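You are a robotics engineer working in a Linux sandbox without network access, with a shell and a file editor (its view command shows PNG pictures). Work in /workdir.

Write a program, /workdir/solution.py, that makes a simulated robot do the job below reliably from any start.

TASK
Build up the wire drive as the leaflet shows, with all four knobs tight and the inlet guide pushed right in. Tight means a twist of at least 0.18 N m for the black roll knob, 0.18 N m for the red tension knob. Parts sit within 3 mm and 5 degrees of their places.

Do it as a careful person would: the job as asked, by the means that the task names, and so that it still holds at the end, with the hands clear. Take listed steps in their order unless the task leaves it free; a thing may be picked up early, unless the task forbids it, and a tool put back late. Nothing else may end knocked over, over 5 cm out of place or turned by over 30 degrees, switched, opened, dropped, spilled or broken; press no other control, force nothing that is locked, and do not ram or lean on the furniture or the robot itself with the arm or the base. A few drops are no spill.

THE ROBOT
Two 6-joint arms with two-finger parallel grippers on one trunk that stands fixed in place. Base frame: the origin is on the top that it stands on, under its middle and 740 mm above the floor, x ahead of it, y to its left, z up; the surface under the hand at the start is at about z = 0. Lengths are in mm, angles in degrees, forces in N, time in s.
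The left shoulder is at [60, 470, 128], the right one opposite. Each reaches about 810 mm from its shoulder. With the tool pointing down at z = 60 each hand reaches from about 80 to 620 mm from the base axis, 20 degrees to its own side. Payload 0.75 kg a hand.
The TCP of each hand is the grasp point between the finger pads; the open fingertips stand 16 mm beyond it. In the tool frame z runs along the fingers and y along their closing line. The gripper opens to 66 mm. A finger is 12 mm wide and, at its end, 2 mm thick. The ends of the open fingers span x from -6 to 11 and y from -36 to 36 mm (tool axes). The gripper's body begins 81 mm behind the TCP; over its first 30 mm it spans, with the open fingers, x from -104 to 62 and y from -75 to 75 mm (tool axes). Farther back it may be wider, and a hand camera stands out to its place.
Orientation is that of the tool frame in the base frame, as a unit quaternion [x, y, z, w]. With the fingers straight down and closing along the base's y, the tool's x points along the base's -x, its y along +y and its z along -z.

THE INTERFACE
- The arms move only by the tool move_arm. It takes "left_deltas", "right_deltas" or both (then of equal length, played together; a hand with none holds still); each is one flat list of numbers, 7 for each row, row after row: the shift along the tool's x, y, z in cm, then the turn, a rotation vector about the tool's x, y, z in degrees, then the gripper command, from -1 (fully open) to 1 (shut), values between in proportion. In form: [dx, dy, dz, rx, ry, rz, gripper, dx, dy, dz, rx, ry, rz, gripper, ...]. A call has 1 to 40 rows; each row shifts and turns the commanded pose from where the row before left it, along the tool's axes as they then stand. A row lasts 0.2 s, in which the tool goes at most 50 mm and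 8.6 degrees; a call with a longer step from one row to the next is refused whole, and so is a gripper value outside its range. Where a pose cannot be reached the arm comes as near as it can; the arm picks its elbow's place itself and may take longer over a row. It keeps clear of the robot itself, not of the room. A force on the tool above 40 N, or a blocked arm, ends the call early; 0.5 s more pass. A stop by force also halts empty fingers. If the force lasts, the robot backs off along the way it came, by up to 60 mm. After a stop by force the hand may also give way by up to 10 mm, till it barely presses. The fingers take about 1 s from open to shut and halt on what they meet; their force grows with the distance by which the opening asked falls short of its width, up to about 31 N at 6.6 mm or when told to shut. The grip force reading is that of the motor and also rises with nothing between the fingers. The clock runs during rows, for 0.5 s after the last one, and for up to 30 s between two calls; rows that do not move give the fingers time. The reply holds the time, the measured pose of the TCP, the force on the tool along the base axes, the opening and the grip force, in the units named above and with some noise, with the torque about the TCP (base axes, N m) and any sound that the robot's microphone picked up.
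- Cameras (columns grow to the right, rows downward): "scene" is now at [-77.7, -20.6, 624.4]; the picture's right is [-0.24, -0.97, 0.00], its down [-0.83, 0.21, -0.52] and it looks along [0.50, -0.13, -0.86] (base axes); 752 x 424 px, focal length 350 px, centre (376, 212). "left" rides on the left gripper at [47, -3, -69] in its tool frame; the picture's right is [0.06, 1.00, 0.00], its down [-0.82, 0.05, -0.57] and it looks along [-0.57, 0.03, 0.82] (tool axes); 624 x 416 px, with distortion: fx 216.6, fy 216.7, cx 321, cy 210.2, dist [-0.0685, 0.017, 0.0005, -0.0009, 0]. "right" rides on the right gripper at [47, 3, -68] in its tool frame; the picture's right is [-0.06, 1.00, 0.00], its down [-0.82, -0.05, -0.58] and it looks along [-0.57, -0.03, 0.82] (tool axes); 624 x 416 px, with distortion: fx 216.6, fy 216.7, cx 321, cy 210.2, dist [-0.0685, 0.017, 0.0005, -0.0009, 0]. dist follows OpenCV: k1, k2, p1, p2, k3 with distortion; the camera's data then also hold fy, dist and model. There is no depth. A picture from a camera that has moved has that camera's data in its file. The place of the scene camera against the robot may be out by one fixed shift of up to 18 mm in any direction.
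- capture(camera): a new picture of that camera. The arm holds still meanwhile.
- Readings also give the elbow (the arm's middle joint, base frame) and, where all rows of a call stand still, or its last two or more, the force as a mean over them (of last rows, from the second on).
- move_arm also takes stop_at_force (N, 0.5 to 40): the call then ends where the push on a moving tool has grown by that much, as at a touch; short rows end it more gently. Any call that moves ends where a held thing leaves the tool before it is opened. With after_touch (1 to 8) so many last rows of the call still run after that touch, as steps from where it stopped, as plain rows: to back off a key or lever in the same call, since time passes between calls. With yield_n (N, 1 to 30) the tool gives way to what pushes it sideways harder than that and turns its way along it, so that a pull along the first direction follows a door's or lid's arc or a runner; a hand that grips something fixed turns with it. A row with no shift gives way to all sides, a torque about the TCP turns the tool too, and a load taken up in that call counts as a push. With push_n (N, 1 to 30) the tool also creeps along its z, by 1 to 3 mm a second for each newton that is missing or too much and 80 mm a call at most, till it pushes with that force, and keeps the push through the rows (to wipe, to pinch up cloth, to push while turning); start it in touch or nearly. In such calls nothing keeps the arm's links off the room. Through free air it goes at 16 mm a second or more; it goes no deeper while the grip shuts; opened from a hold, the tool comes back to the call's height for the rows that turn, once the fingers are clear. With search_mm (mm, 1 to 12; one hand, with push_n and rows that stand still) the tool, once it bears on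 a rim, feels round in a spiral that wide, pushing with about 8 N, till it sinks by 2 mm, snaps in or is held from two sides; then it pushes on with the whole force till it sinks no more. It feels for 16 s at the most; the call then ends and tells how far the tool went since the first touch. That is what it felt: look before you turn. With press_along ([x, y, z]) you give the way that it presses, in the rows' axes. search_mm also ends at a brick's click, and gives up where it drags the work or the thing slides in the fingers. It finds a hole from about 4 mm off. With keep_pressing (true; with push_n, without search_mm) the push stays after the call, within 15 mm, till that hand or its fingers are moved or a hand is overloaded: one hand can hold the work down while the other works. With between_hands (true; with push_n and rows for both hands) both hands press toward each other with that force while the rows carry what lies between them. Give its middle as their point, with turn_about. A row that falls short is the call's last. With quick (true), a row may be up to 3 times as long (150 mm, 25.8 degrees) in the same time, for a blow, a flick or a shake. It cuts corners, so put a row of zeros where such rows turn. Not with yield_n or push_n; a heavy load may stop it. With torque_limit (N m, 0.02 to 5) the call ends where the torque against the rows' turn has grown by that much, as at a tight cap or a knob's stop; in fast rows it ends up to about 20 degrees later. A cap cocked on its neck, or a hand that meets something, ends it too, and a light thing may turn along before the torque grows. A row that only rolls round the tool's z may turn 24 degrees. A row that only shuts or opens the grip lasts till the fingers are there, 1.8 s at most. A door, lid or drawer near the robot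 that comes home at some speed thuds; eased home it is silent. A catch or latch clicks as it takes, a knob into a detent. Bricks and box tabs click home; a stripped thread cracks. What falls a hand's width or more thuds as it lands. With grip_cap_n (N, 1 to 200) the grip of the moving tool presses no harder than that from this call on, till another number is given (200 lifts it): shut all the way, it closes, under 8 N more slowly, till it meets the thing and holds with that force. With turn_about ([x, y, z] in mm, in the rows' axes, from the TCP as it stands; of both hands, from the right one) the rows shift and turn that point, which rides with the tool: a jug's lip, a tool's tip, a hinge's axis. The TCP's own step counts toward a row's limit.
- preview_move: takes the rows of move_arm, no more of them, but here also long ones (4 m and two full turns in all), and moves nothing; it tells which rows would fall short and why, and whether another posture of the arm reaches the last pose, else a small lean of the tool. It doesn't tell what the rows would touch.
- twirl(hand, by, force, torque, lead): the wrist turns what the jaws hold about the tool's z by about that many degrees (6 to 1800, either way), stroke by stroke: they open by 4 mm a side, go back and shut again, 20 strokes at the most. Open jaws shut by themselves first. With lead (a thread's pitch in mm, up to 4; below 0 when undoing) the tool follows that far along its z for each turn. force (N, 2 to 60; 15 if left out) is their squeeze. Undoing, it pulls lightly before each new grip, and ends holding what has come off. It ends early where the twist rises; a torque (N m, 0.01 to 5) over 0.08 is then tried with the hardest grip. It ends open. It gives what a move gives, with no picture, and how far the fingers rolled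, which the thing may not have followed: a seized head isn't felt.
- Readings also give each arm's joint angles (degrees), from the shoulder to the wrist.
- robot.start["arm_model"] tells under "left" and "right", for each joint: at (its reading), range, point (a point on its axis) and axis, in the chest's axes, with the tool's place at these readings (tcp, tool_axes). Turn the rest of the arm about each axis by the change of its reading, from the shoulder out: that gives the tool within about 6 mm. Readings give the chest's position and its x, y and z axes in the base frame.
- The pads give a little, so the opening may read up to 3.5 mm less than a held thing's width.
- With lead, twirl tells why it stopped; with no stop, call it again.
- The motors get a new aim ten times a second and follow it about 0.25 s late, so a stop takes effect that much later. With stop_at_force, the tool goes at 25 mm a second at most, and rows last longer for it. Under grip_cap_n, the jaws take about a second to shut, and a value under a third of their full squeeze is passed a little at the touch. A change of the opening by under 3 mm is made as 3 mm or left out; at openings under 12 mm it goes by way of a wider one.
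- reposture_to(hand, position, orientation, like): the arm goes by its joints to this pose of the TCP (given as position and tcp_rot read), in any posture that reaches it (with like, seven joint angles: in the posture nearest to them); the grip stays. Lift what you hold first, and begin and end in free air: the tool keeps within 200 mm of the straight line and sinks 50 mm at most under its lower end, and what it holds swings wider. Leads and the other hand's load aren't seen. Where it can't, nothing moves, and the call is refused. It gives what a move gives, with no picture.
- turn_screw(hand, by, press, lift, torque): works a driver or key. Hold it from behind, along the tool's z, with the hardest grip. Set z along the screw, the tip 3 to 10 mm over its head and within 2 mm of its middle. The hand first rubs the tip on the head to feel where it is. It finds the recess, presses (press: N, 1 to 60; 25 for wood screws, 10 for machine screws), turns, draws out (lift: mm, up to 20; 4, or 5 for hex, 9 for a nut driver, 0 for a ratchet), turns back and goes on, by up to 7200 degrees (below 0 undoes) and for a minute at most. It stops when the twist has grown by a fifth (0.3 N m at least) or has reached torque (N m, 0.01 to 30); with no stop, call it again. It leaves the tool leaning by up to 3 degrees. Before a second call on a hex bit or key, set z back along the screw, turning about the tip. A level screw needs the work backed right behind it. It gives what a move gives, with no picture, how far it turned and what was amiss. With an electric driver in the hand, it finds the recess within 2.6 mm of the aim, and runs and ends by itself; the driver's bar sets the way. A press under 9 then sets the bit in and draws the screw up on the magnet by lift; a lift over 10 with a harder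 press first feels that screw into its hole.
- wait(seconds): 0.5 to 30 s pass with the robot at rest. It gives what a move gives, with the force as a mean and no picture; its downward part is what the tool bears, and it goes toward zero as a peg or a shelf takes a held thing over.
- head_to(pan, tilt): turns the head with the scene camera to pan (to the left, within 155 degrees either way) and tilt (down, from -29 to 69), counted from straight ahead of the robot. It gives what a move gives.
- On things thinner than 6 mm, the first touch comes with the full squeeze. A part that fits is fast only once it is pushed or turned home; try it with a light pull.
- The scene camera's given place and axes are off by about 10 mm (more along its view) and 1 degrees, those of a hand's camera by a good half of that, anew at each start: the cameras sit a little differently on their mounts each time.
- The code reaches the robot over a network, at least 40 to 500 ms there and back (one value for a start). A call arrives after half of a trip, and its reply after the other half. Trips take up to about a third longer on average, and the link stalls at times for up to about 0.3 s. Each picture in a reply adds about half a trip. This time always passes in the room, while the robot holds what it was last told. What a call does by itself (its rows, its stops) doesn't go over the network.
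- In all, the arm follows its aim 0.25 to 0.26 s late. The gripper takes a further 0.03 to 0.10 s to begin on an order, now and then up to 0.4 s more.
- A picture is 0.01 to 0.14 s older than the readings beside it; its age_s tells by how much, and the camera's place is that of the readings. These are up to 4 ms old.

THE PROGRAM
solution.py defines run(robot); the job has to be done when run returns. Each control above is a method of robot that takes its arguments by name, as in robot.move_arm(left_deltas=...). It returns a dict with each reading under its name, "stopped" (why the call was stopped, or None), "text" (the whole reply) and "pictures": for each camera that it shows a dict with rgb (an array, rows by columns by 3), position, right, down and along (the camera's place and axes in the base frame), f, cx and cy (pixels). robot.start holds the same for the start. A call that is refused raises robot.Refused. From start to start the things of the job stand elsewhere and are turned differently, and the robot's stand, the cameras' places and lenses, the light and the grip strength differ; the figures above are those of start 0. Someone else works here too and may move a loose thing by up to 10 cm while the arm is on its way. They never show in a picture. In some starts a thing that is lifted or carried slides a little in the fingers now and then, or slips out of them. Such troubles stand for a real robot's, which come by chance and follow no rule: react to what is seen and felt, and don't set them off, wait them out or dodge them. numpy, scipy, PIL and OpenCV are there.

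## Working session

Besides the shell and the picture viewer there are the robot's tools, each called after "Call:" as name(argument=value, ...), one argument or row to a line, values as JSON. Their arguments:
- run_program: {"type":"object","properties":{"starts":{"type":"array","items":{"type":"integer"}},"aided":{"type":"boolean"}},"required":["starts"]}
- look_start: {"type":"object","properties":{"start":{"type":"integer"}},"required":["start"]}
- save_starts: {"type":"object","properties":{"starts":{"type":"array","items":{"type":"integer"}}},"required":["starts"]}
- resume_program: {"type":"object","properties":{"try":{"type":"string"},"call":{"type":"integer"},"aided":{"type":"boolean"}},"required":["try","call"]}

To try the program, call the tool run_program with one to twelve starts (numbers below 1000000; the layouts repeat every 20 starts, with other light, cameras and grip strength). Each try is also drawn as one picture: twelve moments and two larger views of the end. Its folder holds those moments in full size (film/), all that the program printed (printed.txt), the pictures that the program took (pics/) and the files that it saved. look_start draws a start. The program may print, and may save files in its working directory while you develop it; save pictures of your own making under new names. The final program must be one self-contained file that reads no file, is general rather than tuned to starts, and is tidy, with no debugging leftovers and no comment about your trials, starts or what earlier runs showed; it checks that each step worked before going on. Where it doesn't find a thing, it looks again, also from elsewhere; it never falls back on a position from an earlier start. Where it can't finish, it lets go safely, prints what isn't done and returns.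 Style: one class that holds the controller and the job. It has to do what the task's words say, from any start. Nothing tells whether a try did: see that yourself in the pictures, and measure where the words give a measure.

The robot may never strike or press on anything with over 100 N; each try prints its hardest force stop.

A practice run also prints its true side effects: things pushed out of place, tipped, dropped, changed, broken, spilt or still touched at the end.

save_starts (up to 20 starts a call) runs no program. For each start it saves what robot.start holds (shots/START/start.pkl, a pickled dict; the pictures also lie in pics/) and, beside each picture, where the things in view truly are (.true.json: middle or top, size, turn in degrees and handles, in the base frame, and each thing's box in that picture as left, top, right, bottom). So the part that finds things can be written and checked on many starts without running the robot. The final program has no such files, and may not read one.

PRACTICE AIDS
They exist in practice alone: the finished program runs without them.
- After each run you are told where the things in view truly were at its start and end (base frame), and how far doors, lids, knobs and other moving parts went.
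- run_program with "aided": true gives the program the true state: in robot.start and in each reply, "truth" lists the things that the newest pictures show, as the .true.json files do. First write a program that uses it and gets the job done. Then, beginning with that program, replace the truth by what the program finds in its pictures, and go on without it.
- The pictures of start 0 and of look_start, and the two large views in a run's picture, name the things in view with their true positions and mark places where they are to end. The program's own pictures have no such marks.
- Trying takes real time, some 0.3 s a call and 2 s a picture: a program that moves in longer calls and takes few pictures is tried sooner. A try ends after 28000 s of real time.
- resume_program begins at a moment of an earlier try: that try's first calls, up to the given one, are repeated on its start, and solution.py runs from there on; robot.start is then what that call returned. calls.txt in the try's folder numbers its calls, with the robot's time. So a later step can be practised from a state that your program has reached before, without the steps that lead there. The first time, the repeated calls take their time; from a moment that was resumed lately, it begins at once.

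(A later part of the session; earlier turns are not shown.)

```bash
cd /workdir; cat src/d_ctrl.py
```

```text
# ---------------------------------------------------------------- the controller and the job

CALIBRATION_VIEWS = [(0, 75, 260), (45, 60, 220), (90, 45, 220), (90, 70, 190), (135, 60, 200),
                     (180, 75, 200), (0, 50, 200), (-45, 70, 200), (60, 30, 230)]


class WireDriveBuilder:
    def __init__(self, robot):
        self.robot = robot
        self.now = robot.start
        self.opening = {hand: 66.0 for hand in SIDE}
        self.lag = {hand: np.zeros(6) for hand in SIDE}
        # The drive's x, y, z and yaw; then for each arm six joint offsets and its camera's mounting error.
        self.state = np.zeros(28)
        self.doubt = spread(30, 30, 1, 4, *[1.5, 1.5, 1.5, 3, 3, 3, 8, 8, 8, 0.7, 0.7, 0.7] * 2)
        self.wood, self.scene_error = {}, np.eye(4)
        self.leaflet, self.fitted, self.loose = [], [], []
        self.held = dict.fromkeys(SIDE)

    # ------------------------------------------------------------ what the robot knows of itself

    def arm_errors(self, hand, state=None):
        state = self.state if state is None else state
        return state[4:16] if hand == 'left' else state[16:]

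    def drive(self, state=None):
        state = self.state if state is None else state
        return shift(*state[:3]) @ turn('z', state[3])

    def mount(self, hand, state=None):
        return CAMERA_MOUNT[hand] @ twist(self.arm_errors(hand, state)[6:])

    def angles(self, hand):
        """The joint angles as read; the tool's pose gives them more finely than the list of joints."""
        pose = shift(*self.now[hand + '_position'])
        pose[:3, :3] = Rotation.from_quat(self.now[hand + '_tcp_rot']).as_matrix()
        q = joints(hand, pose)
        return np.delete(self.now[hand + '_joint angles'], 2) if q is None else q

    def pose_at(self, hand, q, state=None):
        return forward(hand, q + self.arm_errors(hand, state)[:6])

    def tool(self, hand, state=None):
        return self.pose_at(hand, self.angles(hand), state)

    def camera(self, hand, state=None):
        return self.tool(hand, state) @ self.mount(hand, state)

    def width(self, hand):
        return self.now[hand + '_width']

    def solve(self, hand, pose, margin=2):
        """The joint readings at which the tool truly has that pose; None if it is out of reach."""
        q = joints(hand, pose)
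        if q is None:
            return None
        q = q - self.arm_errors(hand)[:6]
        inside = (q > JOINT_LOW + margin).all() and (q < JOINT_HIGH - margin).all()
        return q if inside and q[2] > ELBOW_BEND + 4 * margin else None

    # ------------------------------------------------------------ moving

    def rows(self, hand, path, hold=0):
        """The rows that take the joints along the path, each joint led by as much as its friction."""
        q, lag = self.angles(hand), self.lag[hand]
        moving = np.ptp([q, *path], axis=0) > 0.03
        grip = float(1 - self.opening[hand] / 33)
        aim, rows = motor_aim(hand, q, lag), []
        for following in path:
            lag = np.where(moving, -np.sign(following - q), lag)
            q, before, aim = following, aim, motor_aim(hand, following, lag)
            rows.append([*map(float, np.round(untwist(inv(before) @ aim), 4) / [10, 10, 10, 1, 1, 1]), grip])
        return rows + [[0.0] * 6 + [grip]] * hold, lag

    def follow(self, hand, path, hold=1, **options):
        """Runs the path; returns whether it ran to its end."""
        rows, self.lag[hand] = self.rows(hand, path, hold)
        for first in range(0, len(rows), 40):
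            self.now = self.robot.move_arm(**{hand + '_deltas': sum(rows[first:first + 40], [])}, **options)
            if self.now['stopped']:
                return False
        return True

    def path(self, hand, goal, step, start=None):
        """Joint readings on a straight way to the goal, easing in and out, with at most step mm a row."""
        q0, q1 = self.angles(hand) if start is None else start, self.solve(hand, goal, 0.5)
        if q1 is None:
            raise RuntimeError('a pose is out of reach of the %s arm' % hand)
        origin = self.pose_at(hand, q0)
        count = int(1.3 * max(apart(origin, goal), 6 * abs(q1 - q0).max(),
                              5 * np.linalg.norm(untwist(inv(origin) @ goal)[3:])) / step) + 1
        pace = np.minimum(np.minimum(np.arange(count) + 1, np.arange(count, 0, -1)), 3)
        path = []
        for share in np.cumsum(pace) / pace.sum():
            blend = q0 + (q1 - q0) * share
            pose = self.pose_at(hand, blend)
            pose[:3, 3] = origin[:3, 3] + (goal - origin)[:3, 3] * share
            if apart(origin, goal) < 130:
                pose[:3, :3] = self.lean_between(origin, goal, pose, share)
            q = self.solve(hand, pose, 0.5)
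            path.append(blend if q is None or abs(q - blend).max() > 40 else q)
        return path

    @staticmethod
    def lean_between(origin, goal, pose, share):
        """The pose's axes, leant so that its z lies that share of the way between the origin's and the goal's."""
        wanted = unit(origin[:3, 2] + (goal - origin)[:3, 2] * share)
        return cv2.Rodrigues(np.cross(pose[:3, 2], wanted))[0] @ pose[:3, :3]

    def move(self, hand, goal, step=25, **options):
        return self.follow(hand, self.path(hand, goal, step), **options)

    def settle(self, hand, goal, within=0.4, tries=5):
        """Corrects the tool's place till it is that near the goal sideways."""
        for _ in range(tries):
            miss = self.tool(hand)[:3, 3] - goal[:3, 3]
            if np.hypot(*miss[:2]) < within and abs(miss[2]) < 3 * within:
                break
            self.move(hand, goal, 10)

    def set_jaws(self, hand, opening, hold=0, **options):
        self.opening[hand] = float(np.clip(opening, 0, 66))
        self.follow(hand, [], hold=1 + hold, **options)

    def roll(self, hand):
        return SIDE[hand] * self.angles(hand)[5]

    def rolling(self, hand, angles):
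        """The path on which the wrist alone turns to those angles, clockwise as the tool looks."""
        return [np.r_[self.angles(hand)[:5], SIDE[hand] * angle] for angle in angles]

    def roll_to(self, hand, angle, step=23, **options):
        count = int(abs(angle - self.roll(hand)) / step) + 1
        return self.follow(hand, self.rolling(hand, np.linspace(self.roll(hand), angle, count + 1)[1:]), **options)

    def press(self, hand, direction, force, path=(), hold=2, **options):
        """Pushes in that direction (base axes) with that force, while following the path."""
        ahead = self.solve(hand, shift(*3 * direction) @ self.tool(hand), -5)
        along = unit((inv(forward(hand, self.angles(hand))) @ forward(hand, ahead))[:3, 3])
        self.lag[hand] = np.where(abs(ahead - self.angles(hand)) > 0.05, np.sign(self.angles(hand) - ahead),
                                  self.lag[hand])
        return self.follow(hand, list(path), hold, push_n=force, press_along=along.tolist(), **options)

    def robot_allows(self, hand, path):
        """Whether the arm can go that way without meeting the robot itself."""
        rows, _ = self.rows(hand, path[::-1][::len(path) // 24 + 1][::-1])
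        return 'every row is in reach' in self.robot.preview_move(**{hand + '_deltas': sum(rows, [])})

    def obstacles(self, without=None):
        shapes = [shape_of(part) for part in self.loose if without is None or not overlap(part, without)]
        return sum(shapes, placed(DRIVE + self.fitted, self.drive()) + self.leaflet)

    def room(self, tools, opening, obstacles, load=None):
        """For each pose of the tool, the least distance of the hand and its load from the obstacles."""
        points, margins = hand_points(opening)
        if load is not None:
            corners = hull(placed(SHAPES[load['kind']], load['grip']))
            points, margins = np.vstack([points, corners]), np.r_[margins, np.zeros(len(corners))]
        points = np.array([apply(tool, points) for tool in tools])
        low, high = points.min((0, 1)) - 30, points.max((0, 1)) + 30
        near = [solid for solid in obstacles
                if (hull([solid]).max(0) > low).all() and (hull([solid]).min(0) < high).all()]
        gaps = gap_to(near, points.reshape(-1, 3)).reshape(len(tools), -1)
        return (np.minimum(gaps, points[..., 2] + 30 * (margins < 5)) - margins).min(1)

    def raised(self, hand, pose, height):
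        """The pose lifted to that height, and drawn toward the shoulder as far as the arm's reach needs."""
        back = unit((shoulder(hand) - pose[:3, 3]) * [1, 1, 0])
        for pull in range(0, 200, 4):
            lifted = shift(*back[:2] * pull, max(0, height - pose[2, 3])) @ pose
            if self.solve(hand, lifted, 3) is not None:
                return lifted
        return pose

    def route(self, hand, goal):
        """The lowest way to the goal that keeps clear of the things and of the robot; None if there is none."""
        start, obstacles, routes = self.tool(hand), self.obstacles(), []
        detours = [[]] + [[shift(x, -y * SIDE[hand], 0)] for x, y in ((300, 230), (330, 100), (330, 380))]
        for detour in detours:
            for height in (0, 95, 135, 175, 215):
                if height == 0 and (detour or apart(start, goal) > 90):
                    continue
                stops = [start, *[place @ self.facing(hand, place) for place in detour], goal]
                stops = [self.raised(hand, stop, height) for stop in stops] * (height > 0) + [goal]
                path = [self.angles(hand)]
                for stop in stops:
                    if apart(self.pose_at(hand, path[-1]), stop) > 3 or stop is goal or stop is stops[-2]:
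                        path += self.path(hand, stop, 28, path[-1])
                tools = [self.pose_at(hand, q) for q in path]
                room = self.room(tools, self.width(hand), obstacles, self.held[hand])
                needed = [min(14, room[0] + 0.2 * apart(tool, start), room[-1] + 0.2 * apart(tool, goal))
                          for tool in tools]
                routes.append((min(room - needed), path[1:]))
                if routes[-1][0] > -2 and self.robot_allows(hand, path[1:]):
                    return path[1:]
        for lack, path in sorted(routes, key=lambda route: -route[0]):
            if -7 < lack <= -2 and self.robot_allows(hand, path):
                return path
        return None

    @staticmethod
    def facing(hand, place):
        """The axes of a tool that points down at that place with its wrist at rest."""
        return turn('z', np.degrees(np.arctan2(*(place[:3, 3] - shoulder(hand))[1::-1]))) @ DOWN

    def travel(self, hand, goal):
        path = self.route(hand, goal)
        return path is not None and self.follow(hand, path, hold=2)

    def rest_pose(self, hand):
        return shift(250, -370 * SIDE[hand], 240) @ DOWN

    def park(self, hand):
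        if apart(self.tool(hand), self.rest_pose(hand)) > 30 and not self.travel(hand, self.rest_pose(hand)):
            self.move(hand, self.raised(hand, self.tool(hand), 240))
            self.move(hand, self.rest_pose(hand))

    # ------------------------------------------------------------ looking

    def look(self, camera):
        view = dict(self.robot.capture(camera=camera)['pictures'][camera])
        view['edges'] = edge_channels(view['rgb'])
        if camera in SIDE:
            view['pose'] = self.camera(camera)
            view['free'] = ~finger_mask(view, self.mount(camera), self.width(camera))
        else:
            view['pose'] = shift(*view['position'])
            axes = np.transpose([view['right'], view['down'], view['along']])
            view['pose'][:3, :3] = Rotation.from_matrix(axes).as_matrix()
            view['pose'] = self.scene_error @ view['pose']
            view['free'] = np.ones(view['rgb'].shape[:2], bool)
        if camera not in self.wood:
            self.wood[camera] = wood_tone(view)
        view['like'] = likenesses(view['rgb'], self.wood[camera])
        return view

    def linearise(self, predict, state):
        pose = predict(state)
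        slopes = [untwist(inv(pose) @ predict(state + d)) / 0.01 for d in np.eye(len(state)) * 0.01]
        return pose, np.transpose(slopes)

    def learn(self, predict, noise, fit):
        """Fits a pose that the state predicts, and corrects the state by it (a Kalman step)."""
        prior, slopes = self.linearise(predict, self.state)
        expected = slopes @ self.doubt @ slopes.T + noise
        pose, covariance, share = fit(prior, expected)
        if share < 0.6:
            return prior, share
        measured = np.linalg.inv(np.linalg.inv(covariance) - 0.999999 * np.linalg.inv(expected))
        seen = pose @ twist(measured @ np.linalg.solve(expected, untwist(inv(prior) @ pose)))
        state = self.state
        for _ in range(3):
            prior, slopes = self.linearise(predict, state)
            gain = self.doubt @ slopes.T @ np.linalg.inv(slopes @ self.doubt @ slopes.T + noise + measured)
            state = self.state + gain @ (untwist(inv(prior) @ seen) + slopes @ (state - self.state))
        doubt = self.doubt - gain @ slopes @ self.doubt
        self.state, self.doubt = state, (doubt + doubt.T) / 2
        return pose, share

    def see_fingers(self, hand):
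        """Finds how the hand's camera sits, from its own fingers in the picture."""
        view = self.look(hand)
        dark = -np.clip(view['edges'][..., 0], 0, 90)
        edges = finger_edges(self.width(hand))

        def fit(prior, expected):
            def edges_at(pose):
                return edges[lookup(np.ones(dark.shape, bool), project(view, apply(pose, edges[:, :3])))]
            return fit_edges(view, edges_at, prior, expected, (24, 16, 8, 4), (2.5, 2), dark)
        return self.learn(lambda state: inv(self.mount(hand, state)), spread(*[0.15] * 3, *[0.05] * 3), fit)[1]

    def see_drive(self, hand, view, screens=()):
        """The drive's pose as this hand sees it from where it stands, and how well the picture fits."""
        def fit(prior, expected):
            unsure, start, coarse = np.sqrt(expected.diagonal()[:3].max()), None, ()
            if unsure > 4:
                start, coarse = inv(view['pose']) @ find_drive(view)[0], (25, 15, 8)
            elif unsure > 1:
                coarse = (12, 6)
            first, cool = prior if start is None else start, -view['edges'][..., 1].copy()
            if coarse:
                first = fit_edges(view, lambda pose: visible_edges(view, [PLATE], pose, BLOCKS + hidden),
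                                  prior, expected, coarse, (), cool, first)[0]
            return fit_edges(view, lambda pose: visible_edges(view, DRIVE, pose, hidden + self.fitted),
                             prior, expected, (), (6, 3, 2, 2) if coarse else (4, 2.5, 2), start=first)
        hidden = placed(screens, inv(self.drive()))
        camera = self.camera(hand)
        pose, share = self.learn(lambda state: inv(self.camera(hand, state)) @ self.drive(state),
                                 spread(0.3, 0.3, 0.4, 0.1, 0.1, 0.1), fit)
        view['pose'] = self.camera(hand)
        return view['pose'] @ pose, share

    def viewpoint(self, target, heading, dip, distance):
        """The tool's pose that shows the target clear of the fingers, from that way and distance."""
        eye = shift(*target) @ turn('z', heading) @ turn('y', dip) @ shift(-distance)
        return eye @ turn('y', -69) @ DOWN @ shift(-47, 0, 69)

    def calibrate(self, hand):
        for opening in (30, 66):
            self.set_jaws(hand, opening, hold=2)
            self.see_fingers(hand)
        for heading, dip, distance in CALIBRATION_VIEWS:
            for nearer in (0, 30, 60, 100):
                target = apply(self.drive(), [0, -0.7 * nearer * SIDE[hand], 55])
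                goal = self.viewpoint(target, heading * SIDE[hand], dip, distance + 0.4 * nearer)
                if goal[2, 3] > 125 and self.solve(hand, goal, 4) is not None:
                    path = self.path(hand, goal, 25)
                    if self.robot_allows(hand, path):
                        self.follow(hand, path, hold=2)
                        self.see_drive(hand, self.look(hand))
                        break
```

```bash
cd /workdir; cat src/e_job.py; cat src/dev.py; cat src/e6.py; cat src/res.py; cat src/du.py; cat src/lay.py
```

```text
    def begin(self):
        for hand in SIDE:
            self.move(hand, self.rest_pose(hand))
        self.now = self.robot.head_to(pan=0, tilt=60)
        view = self.look('scene')
        drive, _ = find_drive(view)
        leaflet, _ = find_leaflet(view)
        self.state[:4] = *drive[:3, 3], yaw_of(drive)
        self.leaflet = placed(LEAFLET, leaflet)
        for hand in SIDE:
            self.calibrate(hand)
            self.park(hand)
        self.scene_error = shift(*(self.drive()[:2, 3] - drive[:2, 3] - [3, 0]))
        self.leaflet = placed(self.leaflet, self.scene_error)
        self.notice(self.look('scene'))

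    # ------------------------------------------------------------ the loose parts

    def notice(self, view):
        """Brings the list of loose parts up to date with this picture."""
        built = placed(DRIVE + self.fitted, self.drive())
        view['clear'] = view['free'] & ~covered(view, built + self.leaflet)
        eye, parts = view['pose'][:3, 3], []
        for kind, pose, score in find_parts(view, SHAPES):
            part = dict(kind=kind, pose=pose, score=score)
            if middle_of(part)[0, 0] < 570 and gap_to(built, middle_of(part))[0] > 5:
                parts.append(part)
        for part in self.loose:
            shown = seen_at(view, view['clear'], hull(shape_of(part))).mean()
            if shown < 0.9 or np.linalg.norm(middle_of(part) - eye) > 1.8 * eye[2]:
                parts.append(part)
        self.loose = []
        for part in sorted(parts, key=lambda p: -p['score'] - 0.2 * (p['kind'] == 'pressure arm')):
            if not any(overlap(part, other) for other in self.loose):
                self.loose.append(part)

    def forget(self, part):
        self.loose = [other for other in self.loose if not overlap(part, other)]

    def see_shape(self, view, kind, pose, doubt, screens=(), reach=5):
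        """Fits a part's edges in the picture; returns its pose and the share of them that was found."""
        def edges_at(fit):
            return visible_edges(view, SHAPES[kind], fit, hidden)
        hidden = placed(screens, inv(pose))
        fit, _, share = fit_edges(view, edges_at, inv(view['pose']) @ pose, doubt, (), (reach, 3, 2, 2))
        return view['pose'] @ fit, share

    def see_loose(self, hand, part):
        """Looks at a part from nearby; returns it as now seen, or None if it is not there."""
        view, kind = self.look(hand), part['kind']
        self.notice(view)
        near = [other for other in self.loose if other['kind'] == kind and apart(other['pose'], part['pose']) < 25]
        part = near[0] if near else part
        pose, score = best_match(view, kind, part['pose'], 6, (0, -10, 10) if PERIOD[kind] else (0,))
        others = [other for other in self.loose if other is not part]
        pose, share = self.see_shape(view, kind, pose, spread(2, 2, 1, 0.5, 0.5, 6 if PERIOD[kind] else 0.01),
                                     placed(DRIVE, self.drive()))
        self.note('loose', kind, 'score %.2f share %.2f' % (score, share), pose[:3, 3], round(yaw_of(pose)))
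        self.loose = others
        if score < 0.4 or share < 0.35:
            return None
        part = dict(kind=kind, pose=levelled(pose), score=score)
        self.forget(part)
        self.loose.append(part)
        return part

    def see_held(self, hand, view):
        """Finds how the held part sits in the fingers; returns the share of its edges that was found."""
        part, tool = self.held[hand], view['pose'] @ inv(self.mount(hand))
        doubt = spread_at(spread(2, 0.5, 1.5, 1, 3, 1.5), part['grip'])
        pose, share = self.see_shape(view, part['kind'], tool @ part['grip'], doubt)
        self.note('held', part['kind'], 'share %.2f' % share, untwist(inv(tool) @ pose @ inv(part['grip'])), 'w', self.width(hand))
        part['grip'] = inv(tool) @ pose
        return share

    def holds(self, hand):
        return self.held[hand] is not None and -5 < self.width(hand) - self.held[hand]['width'] < 3

    # ------------------------------------------------------------ choosing how to hold a part

    def strain(self, hand, tool):
        """A cost for a pose of the tool that grows near the ends of the arm's range."""
        q = self.solve(hand, tool, 3)
        if q is None:
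            return np.inf
        return (max(0, 55 - q[2]) / 15 + max(0, abs(q[5]) - 120) / 30
                + max(0, q[2] - 140) / 4 + max(0, q[0] - 73) / 2)

    def stances(self, hand, kind, grip, pose, way, obstacles):
        """The poses, cheapest first, from which the hand can hold a part there and leave by that way."""
        tools = [pose @ turn('z', angle) @ inv(grip['pose']) for angle in range(0, 360, PERIOD[kind] or 15)]
        costs = np.array([self.strain(hand, tool) + self.strain(hand, shift(*way) @ tool) for tool in tools]) / 2
        tools, costs = [tool for tool, cost in zip(tools, costs) if cost < np.inf], costs[costs < np.inf]
        if not tools:
            return []
        room = np.minimum(*[self.room([shift(*way * share) @ tool for tool in tools], grip['width'] + 9, obstacles)
                            for share in (0, 0.5)])
        costs = costs + np.clip(6 - room, 0, None) / 2
        return sorted([(c, tool) for c, r, tool in zip(costs, room, tools) if r > -0.5], key=lambda s: s[0])

    def plans(self, part, place, way, fitting):
        """The ways in which one hand can take the part and bring it to that place."""
        kind, plans, obstacles = part['kind'], [], self.obstacles(part)
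        for hand in SIDE:
            for grip in GRIPS[kind]:
                takes = grip['fits'] >= fitting and self.stances(hand, kind, grip, part['pose'], LIFT, obstacles)
                puts = takes and self.stances(hand, kind, grip, place, way, obstacles)
                if puts:
                    plans.append(dict(cost=grip['cost'] + takes[0][0] + puts[0][0] + 10 * max(0, 0.6 - part['score']),
                                      part=part, hand=hand, grip=grip, takes=takes, puts=puts, way=way,
                                      fitting=fitting))
        return plans

    def detours(self, part, seat, way):
        """Plans that set the part down at a free place from which it can be fitted."""
        obstacles, plans = self.obstacles(part), []
        places = np.mgrid[160:480:25, -300:301:25, 10:11].reshape(3, -1).T
        size = np.linalg.norm(np.ptp(hull(SHAPES[part['kind']]), axis=0)[:2]) / 2
        places = places[gap_to(obstacles, places) > size + 30]
        places = places[np.argsort(np.linalg.norm(places - [220, 0, 0], axis=1))]
        for x, y, _ in places[:120:3]:
            for angle in range(0, PERIOD[part['kind']] or 1, 60):
                spot = shift(x, y) @ turn('z', angle) @ shift(*-hull(SHAPES[part['kind']]).mean(0)[:2])
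                first = self.plans(part, spot, LIFT, False)
                then = first and self.plans(dict(part, pose=spot), seat, way, True)
                if then:
                    later = min(plan['cost'] for plan in then)
                    plans += [dict(plan, cost=plan['cost'] + later + 5) for plan in first]
            if len(plans) > 60:
                break
        return plans

    def allowed(self, hand, stances, way):
        """The first of the stances that the arm can take without meeting the robot itself."""
        for _, tool in stances[:6]:
            stops = [self.pose_at(hand, self.angles(hand)), self.raised(hand, tool, 150), shift(*way) @ tool, tool]
            path = [self.angles(hand)]
            for stop in stops[1:]:
                path += self.path(hand, stop, 120, path[-1])
            if self.robot_allows(hand, path[1:]):
                return tool
        return None

    def choose(self, step):
        """The best plan that brings a part to the step's seat, or nearer to it; None if there is none."""
        seat, way = self.drive() @ step['seat'], step['out'] * (step['depth'] + 8)
        parts = [part for part in self.loose if part['kind'] == step['kind']][:3]
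        plans = [plan for part in parts for plan in self.plans(part, seat, way, True)]
        for widened in (False, True):
            if widened:
                plans += [plan for part in parts[:2] for plan in self.detours(part, seat, way)]
            for plan in sorted(plans, key=lambda plan: plan['cost'])[:8]:
                if plan['cost'] < 8 or widened:
                    plan['take'] = self.allowed(plan['hand'], plan['takes'], LIFT)
                    plan['put'] = self.allowed(plan['hand'], plan['puts'], plan['way'])
                    if plan['take'] is not None and plan['put'] is not None:
                        return plan
        return None

    # ------------------------------------------------------------ taking and placing

    def take(self, plan):
        """Picks the part up; returns whether it is in the hand."""
        hand, grip, part = plan['hand'], plan['grip'], plan['part']
        self.park(OTHER[hand])
        self.set_jaws(hand, grip['width'] + 26)
        if not self.travel(hand, shift(*LIFT) @ plan['take']):
            return False
        part = self.see_loose(hand, part)
        if part is None:
            return False
        stances = self.stances(hand, part['kind'], grip, part['pose'], LIFT, self.obstacles(part))
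        tools = [tool for _, tool in stances if apart(tool, plan['take']) < 15
                 and np.linalg.norm(untwist(inv(tool) @ plan['take'])[3:]) < (12 if PERIOD[part['kind']] else 8)]
        if not tools:
            return False
        self.set_jaws(hand, grip['width'] + 13)
        self.settle(hand, shift(*LIFT * 0.8) @ tools[0], 1.5, 2)
        self.move(hand, shift(z=4) @ tools[0], 8)
        self.settle(hand, tools[0], 0.8, 4)
        self.note('at grasp', untwist(inv(tools[0]) @ self.tool(hand)))
        self.set_jaws(hand, 0, hold=2, grip_cap_n=200)
        self.forget(part)
        seen = inv(self.tool(hand)) @ tools[0] @ grip['pose']
        self.held[hand] = dict(kind=part['kind'], width=grip['width'], grip=shift(y=(grip['pose'] - seen)[1, 3]) @ seen)
        self.move(hand, shift(*LIFT) @ tools[0], 8, hold=2)
        return self.holds(hand) and self.see_held(hand, self.look(hand)) > 0.35

    def let_go(self, hand):
        """Opens the fingers a little and lifts them clear."""
        self.set_jaws(hand, self.width(hand) + 10, hold=2, grip_cap_n=200)
        self.held[hand] = None
        self.move(hand, self.raised(hand, self.tool(hand), self.tool(hand)[2, 3] + 30), 8, hold=2)

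    def set_down(self, plan):
        hand, part = plan['hand'], self.held[plan['hand']]
        if not self.travel(hand, shift(*LIFT) @ plan['put']) or not self.holds(hand):
            return
        self.see_held(hand, self.look(hand))
        place = levelled(self.tool(hand) @ part['grip'])
        place[2, 3] = 0
        self.move(hand, shift(z=4) @ place @ inv(part['grip']), 8)
        self.move(hand, shift(z=-1) @ place @ inv(part['grip']), 2, hold=2)
        self.note('set down', untwist(inv(place) @ self.tool(hand) @ part['grip']))
        self.let_go(hand)
        self.loose.append(dict(kind=part['kind'], pose=place, score=0.9))
        self.see_loose(hand, self.loose[-1])

    def aim(self, hand, step):
        """Looks at the held part and the drive; returns the part's seat, turned as the part is held."""
        view, part = self.look(hand), self.held[hand]
        self.see_held(hand, view)
        drive, _ = self.see_drive(hand, view, placed(SHAPES[part['kind']], self.tool(hand) @ part['grip']))
        seat = drive @ step['seat']
        angle, period = yaw_of(inv(seat) @ self.tool(hand) @ part['grip']), PERIOD[part['kind']]
        return seat @ turn('z', angle - (wrap(angle, period) if period else 0))

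    def lead(self, hand, step, seat, gap, pace=6):
        """Brings the held part to that distance from its seat."""
        self.move(hand, shift(*step['out'] * gap) @ seat @ inv(self.held[hand]['grip']), pace)

    def offset(self, hand, step, seat):
        """How far the held part still is from its seat, and how far its leading end lies to the side."""
        end = [0, -28.8, 8] if step['kind'] == 'inlet guide' else [0, 0, 0]
        miss = apply(self.tool(hand) @ self.held[hand]['grip'], end) - apply(seat, end)
        return miss @ step['out'], np.linalg.norm(np.cross(miss, step['out']))

    def line_up(self, hand, step, seat):
        """Brings the part to the mouth of its seat, always from one side, so that friction plays no tricks."""
        for attempt in range(8):
            for gap in (9, 5, 1.5)[attempt == 0:]:
                self.lead(hand, step, seat, step['depth'] + gap)
            self.note('lined', untwist(inv(seat) @ self.tool(hand) @ self.held[hand]['grip']), '%.1f' % self.offset(hand, step, seat)[1])
            if self.offset(hand, step, seat)[1] < 0.8 + 0.1 * attempt:
                break

    def enter(self, hand, step):
        """Starts the held part on its seat; returns the seat, or None if the part does not go on."""
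        for _ in range(4):
            seat = self.aim(hand, step)
            self.lead(hand, step, seat, step['depth'] + 8)
            seat = self.aim(hand, step)
            self.line_up(hand, step, seat)
            self.press(hand, -step['out'], 8, search_mm=3)
            self.see_held(hand, self.look(hand))
            self.note('pressed', untwist(inv(seat) @ self.tool(hand) @ self.held[hand]['grip']), self.now[hand + '_wrist_force'])
            if self.offset(hand, step, seat)[0] < step['depth'] - (1 if 'knob' in step['kind'] else 4):
                return seat
            self.ease(hand, step)
            self.lead(hand, step, seat, step['depth'] + 8)
        return None

    def ease(self, hand, step):
        """Takes the push off a part."""
        self.press(hand, -step['out'], 1, hold=5, yield_n=1)

    def work_home(self, hand, step, seat):
        """Pushes a started part on, turning a round one to and fro till it is home."""
        for force in (5, 10) if step['out'] is UP else (15, 30):
            if self.offset(hand, step, seat)[0] < (1.5 if step['out'] is UP else -9):
                break
            turns = (5, 10, 15, 10, 5, 0, -5, -10, -15, -10, -5, 0) if not PERIOD[step['kind']] else [0] * 10
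            self.press(hand, -step['out'], force, self.rolling(hand, self.roll(hand) + np.array(turns)))
            self.see_held(hand, self.look(hand))
            self.note('worked', force, untwist(inv(seat) @ self.tool(hand) @ self.held[hand]['grip']), self.now[hand + '_wrist_force'])
        self.ease(hand, step)
        self.note('eased', untwist(inv(seat) @ self.tool(hand) @ self.held[hand]['grip']), self.now[hand + '_wrist_force'])

    def twist_on(self, hand):
        return np.dot(self.now[hand + '_moment'], self.tool(hand)[:3, 2])

    def screw_home(self, hand, step, seat):
        part = self.held[hand]
        axis = seat @ inv(GRIPS[step['kind']][0]['pose'])
        self.press(hand, -UP, 3, self.rolling(hand, np.linspace(self.roll(hand), 165, 16)[1:]))
< truncated lines 276-336 >
...elf.note('no plan', [(p['kind'], p['pose'][:2, 3].round(), round(p['score'], 2)) for p in self.loose])
                raise RuntimeError('no plan')
            self.note('plan', plan['hand'], 'cost %.1f' % plan['cost'], 'fit' if plan['fitting'] else 'STAGE', 'tilt %.0f' % tilt_of(plan['take'] @ DOWN), plan['take'][:3, 3], plan['put'][:3, 3])
            if self.take(plan):
                if not plan['fitting']:
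                    self.set_down(plan)
                elif self.fit(plan, step):
                    self.fitted += placed(SHAPES[step['kind']], step['seat'])
                    return
            if self.held[plan['hand']]:
                raise RuntimeError('still held %s' % self.width(plan['hand']))
        raise RuntimeError('too many tries')

    def build(self):
        self.begin()
        self.carry_on(0)

    def carry_on(self, first):
        for step in STEPS[first:]:
            self.note('== STEP', step['kind'], step['seat'][:3, 3], 't=%.0f' % self.now['time_s'])
            self.install(step)
        for hand in SIDE:
            self.park(hand)

    def note(self, *words):
        print('  ', *words)




import pickle, time, base64, zlib
np.set_printoptions(precision=2, suppress=True, linewidth=200, legacy='1.25')
class Spy:
    def __init__(s, r, log): s.r, s.log, s.start, s.Refused, s.truth, s.n, s.last = r, log, r.start, r.Refused, None, 0, 0
    def __getattr__(s, name):
        def call(**kw):
            s.n += 1
            rep = getattr(s.r, name)(**kw)
            if name == 'preview_move':
                s.log.append(dict(kind=name, args=kw, n=s.n, text=rep if isinstance(rep, str) else rep.get('text')))
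                return rep
            if rep.get('truth'): s.truth = rep['truth']
            if name != 'capture':
                s.last = s.n
                s.log.append(dict(kind=name, args=kw, n=s.n, r={k: v for k, v in rep.items() if k != 'pictures'}))
                odd = [k + ': ' + str(v) for k, v in rep.items() if 'joints allow' not in k and not k.startswith(('left_', 'right_', 'chest', 'head', 'time_s', 'text', 'pictures', 'truth', 'stops so far')) and v is not None]
                odd = [o.replace('; the commanded pose is now the measured one', '').replace('stopped: stopped in ', '').replace('it sank and bears again, or is held from two sides', 'SANK').replace(' tool went since the first touch', '') for o in odd if not o.startswith('stopped in row')]
                if odd: print('    [c%d t=%.0f]' % (s.n, rep['time_s']), *odd)
            return rep
        return call
SKIP = ('robot', 'now', 'log')
class Dev(WireDriveBuilder):
    tag = None
    def __init__(s, robot):
        s.log = []; super().__init__(Spy(robot, s.log))
    def look(s, camera):
        v = super().look(camera)
        s.npic = getattr(s, 'npic', -1) + 1
        e = {k: x for k, x in v.items() if k not in ('edges', 'free', 'like', 'clear', 'rgb')}
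        e['png'] = cv2.imencode('.webp', v['rgb'], [cv2.IMWRITE_WEBP_QUALITY, 97])[1].tobytes()
        s.log.append(dict(kind='pic', h=camera, tag=s.tag, no=s.npic, view=e, state=s.state.copy(), truth=s.robot.truth, wood=s.wood[camera], held=pickle.loads(pickle.dumps(s.held)),
                          r={k: x for k, x in s.now.items() if k not in ('pictures', 'text', 'arm_model')}, tool=s.tool(camera) if camera in SIDE else None, mount=s.mount(camera) if camera in SIDE else None))
        s.lastpic = len(s.log) - 1
        return v
    def see_fingers(s, hand):
        r = super().see_fingers(hand); r < 0.8 and print('fingers', hand, '%.2f' % r, s.arm_errors(hand)[6:]); return r
    def see_drive(s, hand, view, screens=()):
        before = s.drive(); cam = s.camera(hand); pose, share = super().see_drive(hand, view, screens)
        d = untwist(inv(inv(cam) @ before) @ inv(view['pose']) @ pose)
        if share < 0.6 or abs(d[:3]).max() > 2: print('   #%d drive' % s.npic, hand, '%.2f' % share, 'innov', d, 'W', s.state[:4])
        s.log[s.lastpic].update(drive=pose, cam=view['pose']); return pose, share
    def note(s, *w): print('  #%d' % getattr(s, 'npic', -1), *w)
    def snap(s, label):
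        s.log.append(dict(kind='snap', label=label, call=s.robot.last, r={k: x for k, x in s.now.items() if k not in ('pictures', 'text', 'arm_model')}, data=zlib.compress(pickle.dumps({k: v for k, v in s.__dict__.items() if k not in SKIP}))))
    def restore(s, text, call):
        s.__dict__.update(pickle.loads(zlib.decompress(base64.b64decode(text)))); s.robot.n = s.robot.last = call
    def install(s, step):
        s.snap([x is step for x in STEPS].index(True)); return super().install(step)
    def save(s):
        pickle.dump(s.log, open('log.pkl', 'wb')); print('END' + ' ' * 3000)
    def things(s, name):
        t = s.robot.truth; t = t['things'] if isinstance(t, dict) else t
        return [x for x in t if name in x['name']]
def run(robot):
    b = Dev(robot)
    try: experiment(b)
    except Exception:
        import traceback; print(traceback.format_exc())
    b.save()
def experiment(b): b.build()
import sys,pickle,base64,os
run,label=sys.argv[1],int(sys.argv[2]); body=sys.argv[3] if len(sys.argv)>3 else 'b.carry_on(%d)'%label
e=[e for e in pickle.load(open(f'/workdir/runs/{run}/log.pkl','rb')) if e['kind']=='snap' and e['label']==label][-1]
open('/workdir/src/er.py','w').write("def experiment(b):\n    b.restore(%r, %d)\n    %s\n"%(base64.b64encode(e['data']).decode(),e['call'],body))
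os.system('/workdir/src/mk.sh er.py'); print('resume',run,'call',e['call'])
import sys,pickle,json,glob; sys.path.insert(0,'/workdir/src'); sys.path.append('/workdir/dev')
exec(''.join(open('/workdir/src/'+f).read() for f in ('a_geo.py','b_models.py','c_vision.py','d_ctrl.py','e_job.py')))
from mont import mont
np.set_printoptions(precision=2, suppress=True, linewidth=200, legacy='1.25')
def load(run):
    L=pickle.load(open(f'/workdir/runs/{run}/log.pkl','rb'))
    for e in L:
        if e['kind']=='pic' and 'png' in e['view']: e['view']['rgb']=cv2.imdecode(np.frombuffer(e['view'].pop('png'),np.uint8),1)
    return L
def picd(run): return {e['no']:e for e in load(run) if e['kind']=='pic'}
def show(run,nos,cols=3,w=624,crop=None):
    P=picd(run); ims=[]
    for n in nos:
        im=bgr(P[n]); im=im if P[n]['h']=='scene' else im[::-1,::-1]
        if crop and P[n]['h']!='scene': im=im[crop[1]:crop[3],crop[0]:crop[2]]
        h=int(w*(crop[3]-crop[1])/(crop[2]-crop[0])) if crop else w*2//3
        im=cv2.resize((255*(im/255.)**.8).astype(np.uint8),(w,h),interpolation=cv2.INTER_CUBIC); cv2.putText(im,'#%d'%n,(4,20),0,.7,(0,255,255),2); ims.append(im)
    while len(ims)%cols: ims.append(ims[0]*0)
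    cv2.imwrite('/workdir/v/a.png',np.vstack([np.hstack(ims[i:i+cols]) for i in range(0,len(ims),cols)]))
def builder(run,label):
    import zlib
    e=[e for e in load(run) if e['kind']=='snap' and e['label']==label][-1]
    class R: start=e['r']
    b=WireDriveBuilder(R); b.__dict__.update(pickle.loads(zlib.decompress(e['data']))); return b
def pics(run,tag=None): return [e for e in load(run) if e['kind']=='pic' and (tag is None or e.get('tag')==tag)]
def bgr(e): return np.ascontiguousarray((e['view'] if 'view' in e else e)['rgb'][...,::-1])
def rd(r,h):
    M=shift(*r[h+'_position']); M[:3,:3]=Rotation.from_quat(r[h+'_tcp_rot']).as_matrix(); return M
def mkview(e):
    v=dict(e['view']); v['edges']=edge_channels(v['rgb']); h=e['h']
    v['free']=~finger_mask(v,e['mount'],e['r'][h+'_width']) if h in SIDE else np.ones(v['rgb'].shape[:2],bool); return v
def draw(v,items,centre=None,half=60,sc=3.5,gam=.7):
    im=cv2.resize((255*(v['rgb'][...,::-1]/255.)**gam).astype(np.uint8),None,fx=sc,fy=sc,interpolation=cv2.INTER_CUBIC)
    for pts,col in items:
        for p in project(v,pts): cv2.circle(im,tuple(np.round(((p+.5)*sc-.5)*16).astype(int)),18,col,-1,cv2.LINE_AA,4)
    if centre is not None:
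        u=project(v,centre); im=cv2.getRectSubPix(im,(int(2*half*sc),)*2,tuple(map(float,u*sc)))
    return np.ascontiguousarray(im[::-1,::-1])
def joint(build,par,free,views,Ms,priors,S,schedule,prior=2.0):
    """refine model parameters and poses; the edges' motion per parameter is found by nearest marks"""
    from scipy.spatial import cKDTree
    par=dict(par); p0=dict(par); Si=np.linalg.inv(S)
    for rng in schedule:
        shape=build(par); n=len(free); N=n+6*len(Ms); obs=[]
        alt=[build(dict(par,**{k:par[k]+0.004})) for k in free]
        for v,M in zip(views,Ms):
            rows=visible_edges(v,shape,M); eye=inv(M)[:3,3]; P=rows[:,:3]; dX=[]
            for a in alt:
                Q=np.vstack([solid_edges(s,eye) for s in a])[:,:3]; d,i=cKDTree(Q).query(P); dX.append((Q[i]-P)/0.004*(d<0.02)[:,None])
            px=project(v,apply(M,P)); al=unit(project(v,apply(M,P+.1*rows[:,3:6]))-px); nr=al[:,::-1]*[-1,1]
            off,g=find_edges(v['edges'],px,nr,rng,False); obs.append((P,np.array(dX),px+nr*off[:,None],nr,rows[:,9]*np.minimum(g/12,1)))
        dp=np.zeros(n)
        for it in range(4):
            H=np.zeros((N,N)); g=np.zeros(N); R=[]
            for j,(v,(P,dX,uv,nr,w0)) in enumerate(zip(views,obs)):
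                M=Ms[j]; X=P+np.tensordot(dp,dX,1); f=lambda M,X:((project(v,apply(M,X))-uv)*nr).sum(1); r=f(M,X); R.append(r[w0>0])
                J=np.array([(f(M,X+.01*d)-r)/.01 for d in dX]+[(f(M@twist(d),X)-r)/.01 for d in np.eye(6)*.01]).T
                s=max(.5,rng*.45); w=w0/(1+(r/s)**2)/(1.5*s)**2; ix=np.r_[np.arange(n),n+6*j+np.arange(6)]
                H[np.ix_(ix,ix)]+=J.T@(J*w[:,None]); g[ix]+=J.T@(w*r); ix=ix[n:]; H[np.ix_(ix,ix)]+=Si; g[ix]+=Si@untwist(inv(priors[j])@M)
            H[np.arange(n),np.arange(n)]+=1/prior**2; g[:n]+=(dp+[par[k]-p0[k] for k in free])/prior**2
            d=-np.linalg.solve(H,g); dp+=d[:n]
            for j in range(len(Ms)): Ms[j]=Ms[j]@twist(d[n+6*j:n+6*j+6])
        for k,x in zip(free,dp): par[k]+=x
    R=np.concatenate(R); print('inl',(np.abs(R)<0.7).mean().round(3),'med',np.median(np.abs(R)).round(3),{k:round(float(v),2) for k,v in par.items()})
    return par,Ms
KIND={'centre guide':('centre guide',90,(0,0)),'drive gear':('gear',0,(0,0)),'blue feed roll':('feed roll',0,(0,0)),'black roll knob':('black knob',0,(0,0)),'red tension knob':('red knob',0,(0,0)),'pressure arm':('pressure arm',90,(15,0)),'inlet guide':('inlet guide',-90,(0,5.5))}
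def truepose(t): k,y,o=KIND[t['name']]; return k,shift(*t['centre'][:2])@turn('z',t['yaw']+y)@shift(*o)
def rays(v,px):
    K=np.array([[v['f'],0,v['cx']],[0,v.get('fy',v['f']),v['cy']],[0,0,1]]); u=cv2.undistortPoints(np.asarray(px,float)[:,None],K,np.array(v.get('dist',np.zeros(5)),float))[:,0]; return np.c_[u,np.ones(len(u))]
def shot(s,cam):
    from scipy.optimize import least_squares
    d=pickle.load(open(f'/workdir/shots/{s}/start.pkl','rb')); v=dict(d['pictures'][cam]); C=shift(*v['position']); C[:3,:3]=Rotation.from_matrix(np.transpose([v['right'],v['down'],v['along']])).as_matrix()
    th=[t for t in json.load(open(f'/workdir/shots/{s}/pics/000_{cam}.true.json'))['things'] if t['name'] in KIND and 'box' in t]; H,W=v['rgb'].shape[:2]
    th=[t for t in th if t['box'][0]>3 and t['box'][1]>3 and t['box'][2]<W-3 and t['box'][3]<H-3]; v['nominal']=C
    if len(th)<4: return None,None
    pts=[np.vstack([apply(truepose(t)[1]@so['at'],so['marks'][:,:3]) for so in SHAPES[truepose(t)[0]]]) for t in th]
    def res(y):
        A=inv(C@twist(y)); r=[]
        for t,p in zip(th,pts): u=project(v,apply(A,p)); r+=list((u.min(0)+u.max(0))/2-(np.add(t['box'][:2],t['box'][2:])/2-.5))
        return np.r_[r,y/([15]*3+[3]*3)]
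    r=least_squares(res,np.zeros(6),loss='soft_l1'); v['pose']=C@twist(r.x); v['edges']=edge_channels(v['rgb'])
    v['free']=np.ones((H,W),bool) if cam=='scene' else ~finger_mask(v,CAMERA_MOUNT[cam]@shift(z=5),62); v['res']=np.median(abs(r.fun[:-6]))
    return v,th
def trace(run,a,b,hand):
    L=load(run); st=None
    for e in L:
        if e['kind']=='pic':
            st=e['state']
            if a<=locals().get('n',0)<=b: print('   pic',e['no'])
        if 'n' in e: n=e['n']
        if 'n' in e and a<=n<=b and 'r' in e:
            class R: start=e['r']
            B=WireDriveBuilder(R); B.state=st; T=inv(B.drive())@B.tool(hand); k=e['args']; d=np.reshape(k.get(hand+'_deltas',[0]*7),(-1,7))
            print(n,'rows',len(d),'sum',d[:,:6].sum(0)*[10,10,10,1,1,1],{x:y for x,y in k.items() if 'deltas' not in x and x!='press_along'},'->',T[:3,3],'tilt %.1f roll %.0f'%(tilt_of(T@DOWN),B.roll(hand)),'w',e['r'][hand+'_width'],'F',e['r'][hand+'_wrist_force'],(e['r']['stopped'] or '')[11:70])
def scatter(series,xl,yl,title='',size=(310,250)):
    im=np.full((size[1],size[0],3),255,np.uint8); f=lambda x,y:(int((x-xl[0])/(xl[1]-xl[0])*size[0]),int((yl[1]-y)/(yl[1]-yl[0])*size[1]))
    cv2.line(im,f(xl[0],0),f(xl[1],0),(190,)*3); cv2.line(im,f(0,yl[0]),f(0,yl[1]),(190,)*3)
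    for (X,Y),c in zip(series,[(0,0,255),(255,0,0),(0,150,0),(0,0,0),(200,0,200)]):
        for x,y in zip(X,Y): cv2.circle(im,f(np.clip(x,-1e4,1e4),np.clip(y,-1e4,1e4)),1,c,-1)
    cv2.putText(im,'%s x%.2g..%.2g y%.2g..%.2g'%(title,*xl,*yl),(3,12),0,.4,(0,0,0)); cv2.rectangle(im,(0,0),(size[0]-1,size[1]-1),(0,0,0)); return im
def grid(ims,cols): cv2.imwrite('/workdir/v/a.png',np.vstack([np.hstack(ims[i:i+cols]) for i in range(0,len(ims),cols)]))
def jac(h,q):
    T=forward(h,q); J=[]
    for d in np.eye(6)*1e-3:
        U=forward(h,q+d); J.append(np.r_[(U-T)[:3,3]/1000, Rotation.from_matrix(U[:3,:3]@T[:3,:3].T).as_rotvec()]/np.radians(1e-3))
    return np.array(J)
from du import *
import time
class R: start={}
class B(WireDriveBuilder):
    def allowed(s,h,st,w): return st[0][1]
def layout(s):
    b=B(R); v,_=shot(s,'scene'); v['like']=likenesses(v['rgb'],wood_tone(v)); D=find_drive(v)[0]; b.state[:4]=D[0,3]+2,D[1,3],0,0; b.leaflet=placed(LEAFLET,find_leaflet(v)[0])
    for c in ('scene','left','right'):
        for k in (s,s+20,s+40):
            for t in json.load(open(f'/workdir/shots/{k}/pics/000_{c}.true.json'))['things']:
                if t['name'] in KIND:
                    p=dict(kind=truepose(t)[0],pose=truepose(t)[1],score=.8)
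                    if not any(overlap(p,o) for o in b.loose): b.loose.append(p)
    return b
if __name__=='__main__':
  for s in range(20):
    b=layout(s); out=[]; t0=time.time(); n=len(b.loose)
    for st in STEPS:
        o=''
        for k in range(3):
            p=b.choose(st)
            if p is None: o+='NONE'; break
            o+='%s%.0f'%(p['hand'][0],p['cost'])+('/%.0f'%tilt_of(p['take']@DOWN) if tilt_of(p['take']@DOWN)>20 else ''); b.forget(p['part'])
            if p['fitting']: break
            o+='>'; b.loose.append(dict(p['part'],pose=p['put']@p['grip']['pose']))
        out.append(o); b.fitted+=placed(SHAPES[st['kind']],st['seat'])
    print(s,b.state[:2].round(),n,' '.join(out),'%.0fs'%(time.time()-t0),[(p['kind'],p['pose'][:2,3].round()) for p in b.loose])
```

```bash
cd /workdir; sed -n 272,345p src/e_job.py; cat src/pr.sh; cat src/sh.py; ls runs; ls runs/015_start3
```

```text
    def screw_home(self, hand, step, seat):
        part = self.held[hand]
        axis = seat @ inv(GRIPS[step['kind']][0]['pose'])
        self.press(hand, -UP, 3, self.rolling(hand, np.linspace(self.roll(hand), 165, 16)[1:]))
        self.note('first', untwist(inv(seat) @ self.tool(hand) @ part['grip']), self.twist_on(hand))
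        self.ease(hand, step)
        height = self.offset(hand, step, seat)[0]
        for stroke in range(12):
            self.set_jaws(hand, part['width'] + 9, hold=1)
            self.roll_to(hand, -165)
            goal = shift(z=max(height, 1)) @ axis
            goal = goal @ turn('z', yaw_of(inv(goal) @ self.tool(hand)))
            self.settle(hand, goal, 0.8, 4)
            self.note('  seen', self.see_seated(hand, step), untwist(inv(goal) @ self.tool(hand)))
            self.set_jaws(hand, 0, hold=1, grip_cap_n=10)
            free = self.roll_to(hand, 165, torque_limit=0.12)
            self.note('stroke', stroke, 'roll %.0f' % self.roll(hand), 'twist %.2f' % self.twist_on(hand), self.now[hand + '_wrist_force'], self.width(hand), self.now[hand + '_grasp_force'])
            height -= 1.15 * (self.roll(hand) + 165) / 330
            if not free and height < 2:
                break
        self.set_jaws(hand, part['width'] + 9, hold=1)
        self.roll_to(hand, -60)
        self.roll_to(hand, -30, 3)
        self.note('free twist %.2f' % self.twist_on(hand))
        self.set_jaws(hand, 0, hold=2, grip_cap_n=200)
        out = []
        for k in range(self.tighten_steps):
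            self.roll_to(hand, self.roll(hand) + 4, 2)
            out.append((round(self.roll(hand), 1), round(-self.twist_on(hand), 2)))
        self.note('tighten', np.array(out).T.tolist())

    tighten_steps = 22

    def see_seated(self, hand, step):
        """How far from its seat the part is seen to stand, and the share of its edges that shows it."""
        view = self.look(hand)
        drive, _ = self.see_drive(hand, view, placed(SHAPES[step['kind']], self.drive() @ step['seat']))
        doubt = spread(*(0.3 + 2 * step['out']), 0.3, 0.3, 0.3)
        fits = [self.see_shape(view, step['kind'], drive @ shift(*step['out'] * gap) @ step['seat'], doubt,
                               placed(self.fitted + BLOCKS, drive), 4) for gap in np.arange(0, step['depth'], 3.5)]
        pose, share = max(fits, key=lambda fit: fit[1])
        return round((inv(drive @ step['seat']) @ pose)[:3, 3] @ step['out'], 2), round(share, 2)

    def fit(self, plan, step):
        hand = plan['hand']
        if not self.travel(hand, shift(*plan['way']) @ plan['put']) or not self.holds(hand):
            return False
        if 'knob' in step['kind']:
            self.roll_to(hand, -150, 12)
        seat = self.enter(hand, step)
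        if seat is None:
            return False
        if 'knob' in step['kind']:
            self.screw_home(hand, step, seat)
        else:
            self.work_home(hand, step, seat)
        self.let_go(hand)
        self.note('SEATED', self.see_seated(hand, step))
        return True

    def install(self, step):
        for _ in range(10):
            plan = self.choose(step)
            if plan is None:
                self.note('no plan', [(p['kind'], p['pose'][:2, 3].round(), round(p['score'], 2)) for p in self.loose])
                raise RuntimeError('no plan')
            self.note('plan', plan['hand'], 'cost %.1f' % plan['cost'], 'fit' if plan['fitting'] else 'STAGE', 'tilt %.0f' % tilt_of(plan['take'] @ DOWN), plan['take'][:3, 3], plan['put'][:3, 3])
            if self.take(plan):
                if not plan['fitting']:
                    self.set_down(plan)
                elif self.fit(plan, step):
                    self.fitted += placed(SHAPES[step['kind']], step['seat'])
                    return
            if self.held[plan['hand']]:
#!/bin/bash
sed 's/ *$//; s/ stops so far.*//' /workdir/runs/$1/printed.txt | grep -v '^    \[c[0-9]* t=[0-9]*\]$' | cut -c1-${W:-300}
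from du import *
a=sys.argv; c='-c' in a; a=[x for x in a if x!='-c']; n=[int(x) for x in a[2:]]
show(a[1],n,cols=min(len(n),4 if c else 3),w=480 if c else 624,crop=(180,130,440,390) if c else None)
002_start0
003_start0
004_start0
005_start1
006_start0
007_start1
007_start17
007_start18
007_start3
008_start0
008_start1
009_start10
009_start13
012_start6
013_start6
014_start3
014_start6
015_start0
015_start1
015_start13
015_start3
calls.txt
film
film.png
log.pkl
pics
printed.txt
solution.py
```

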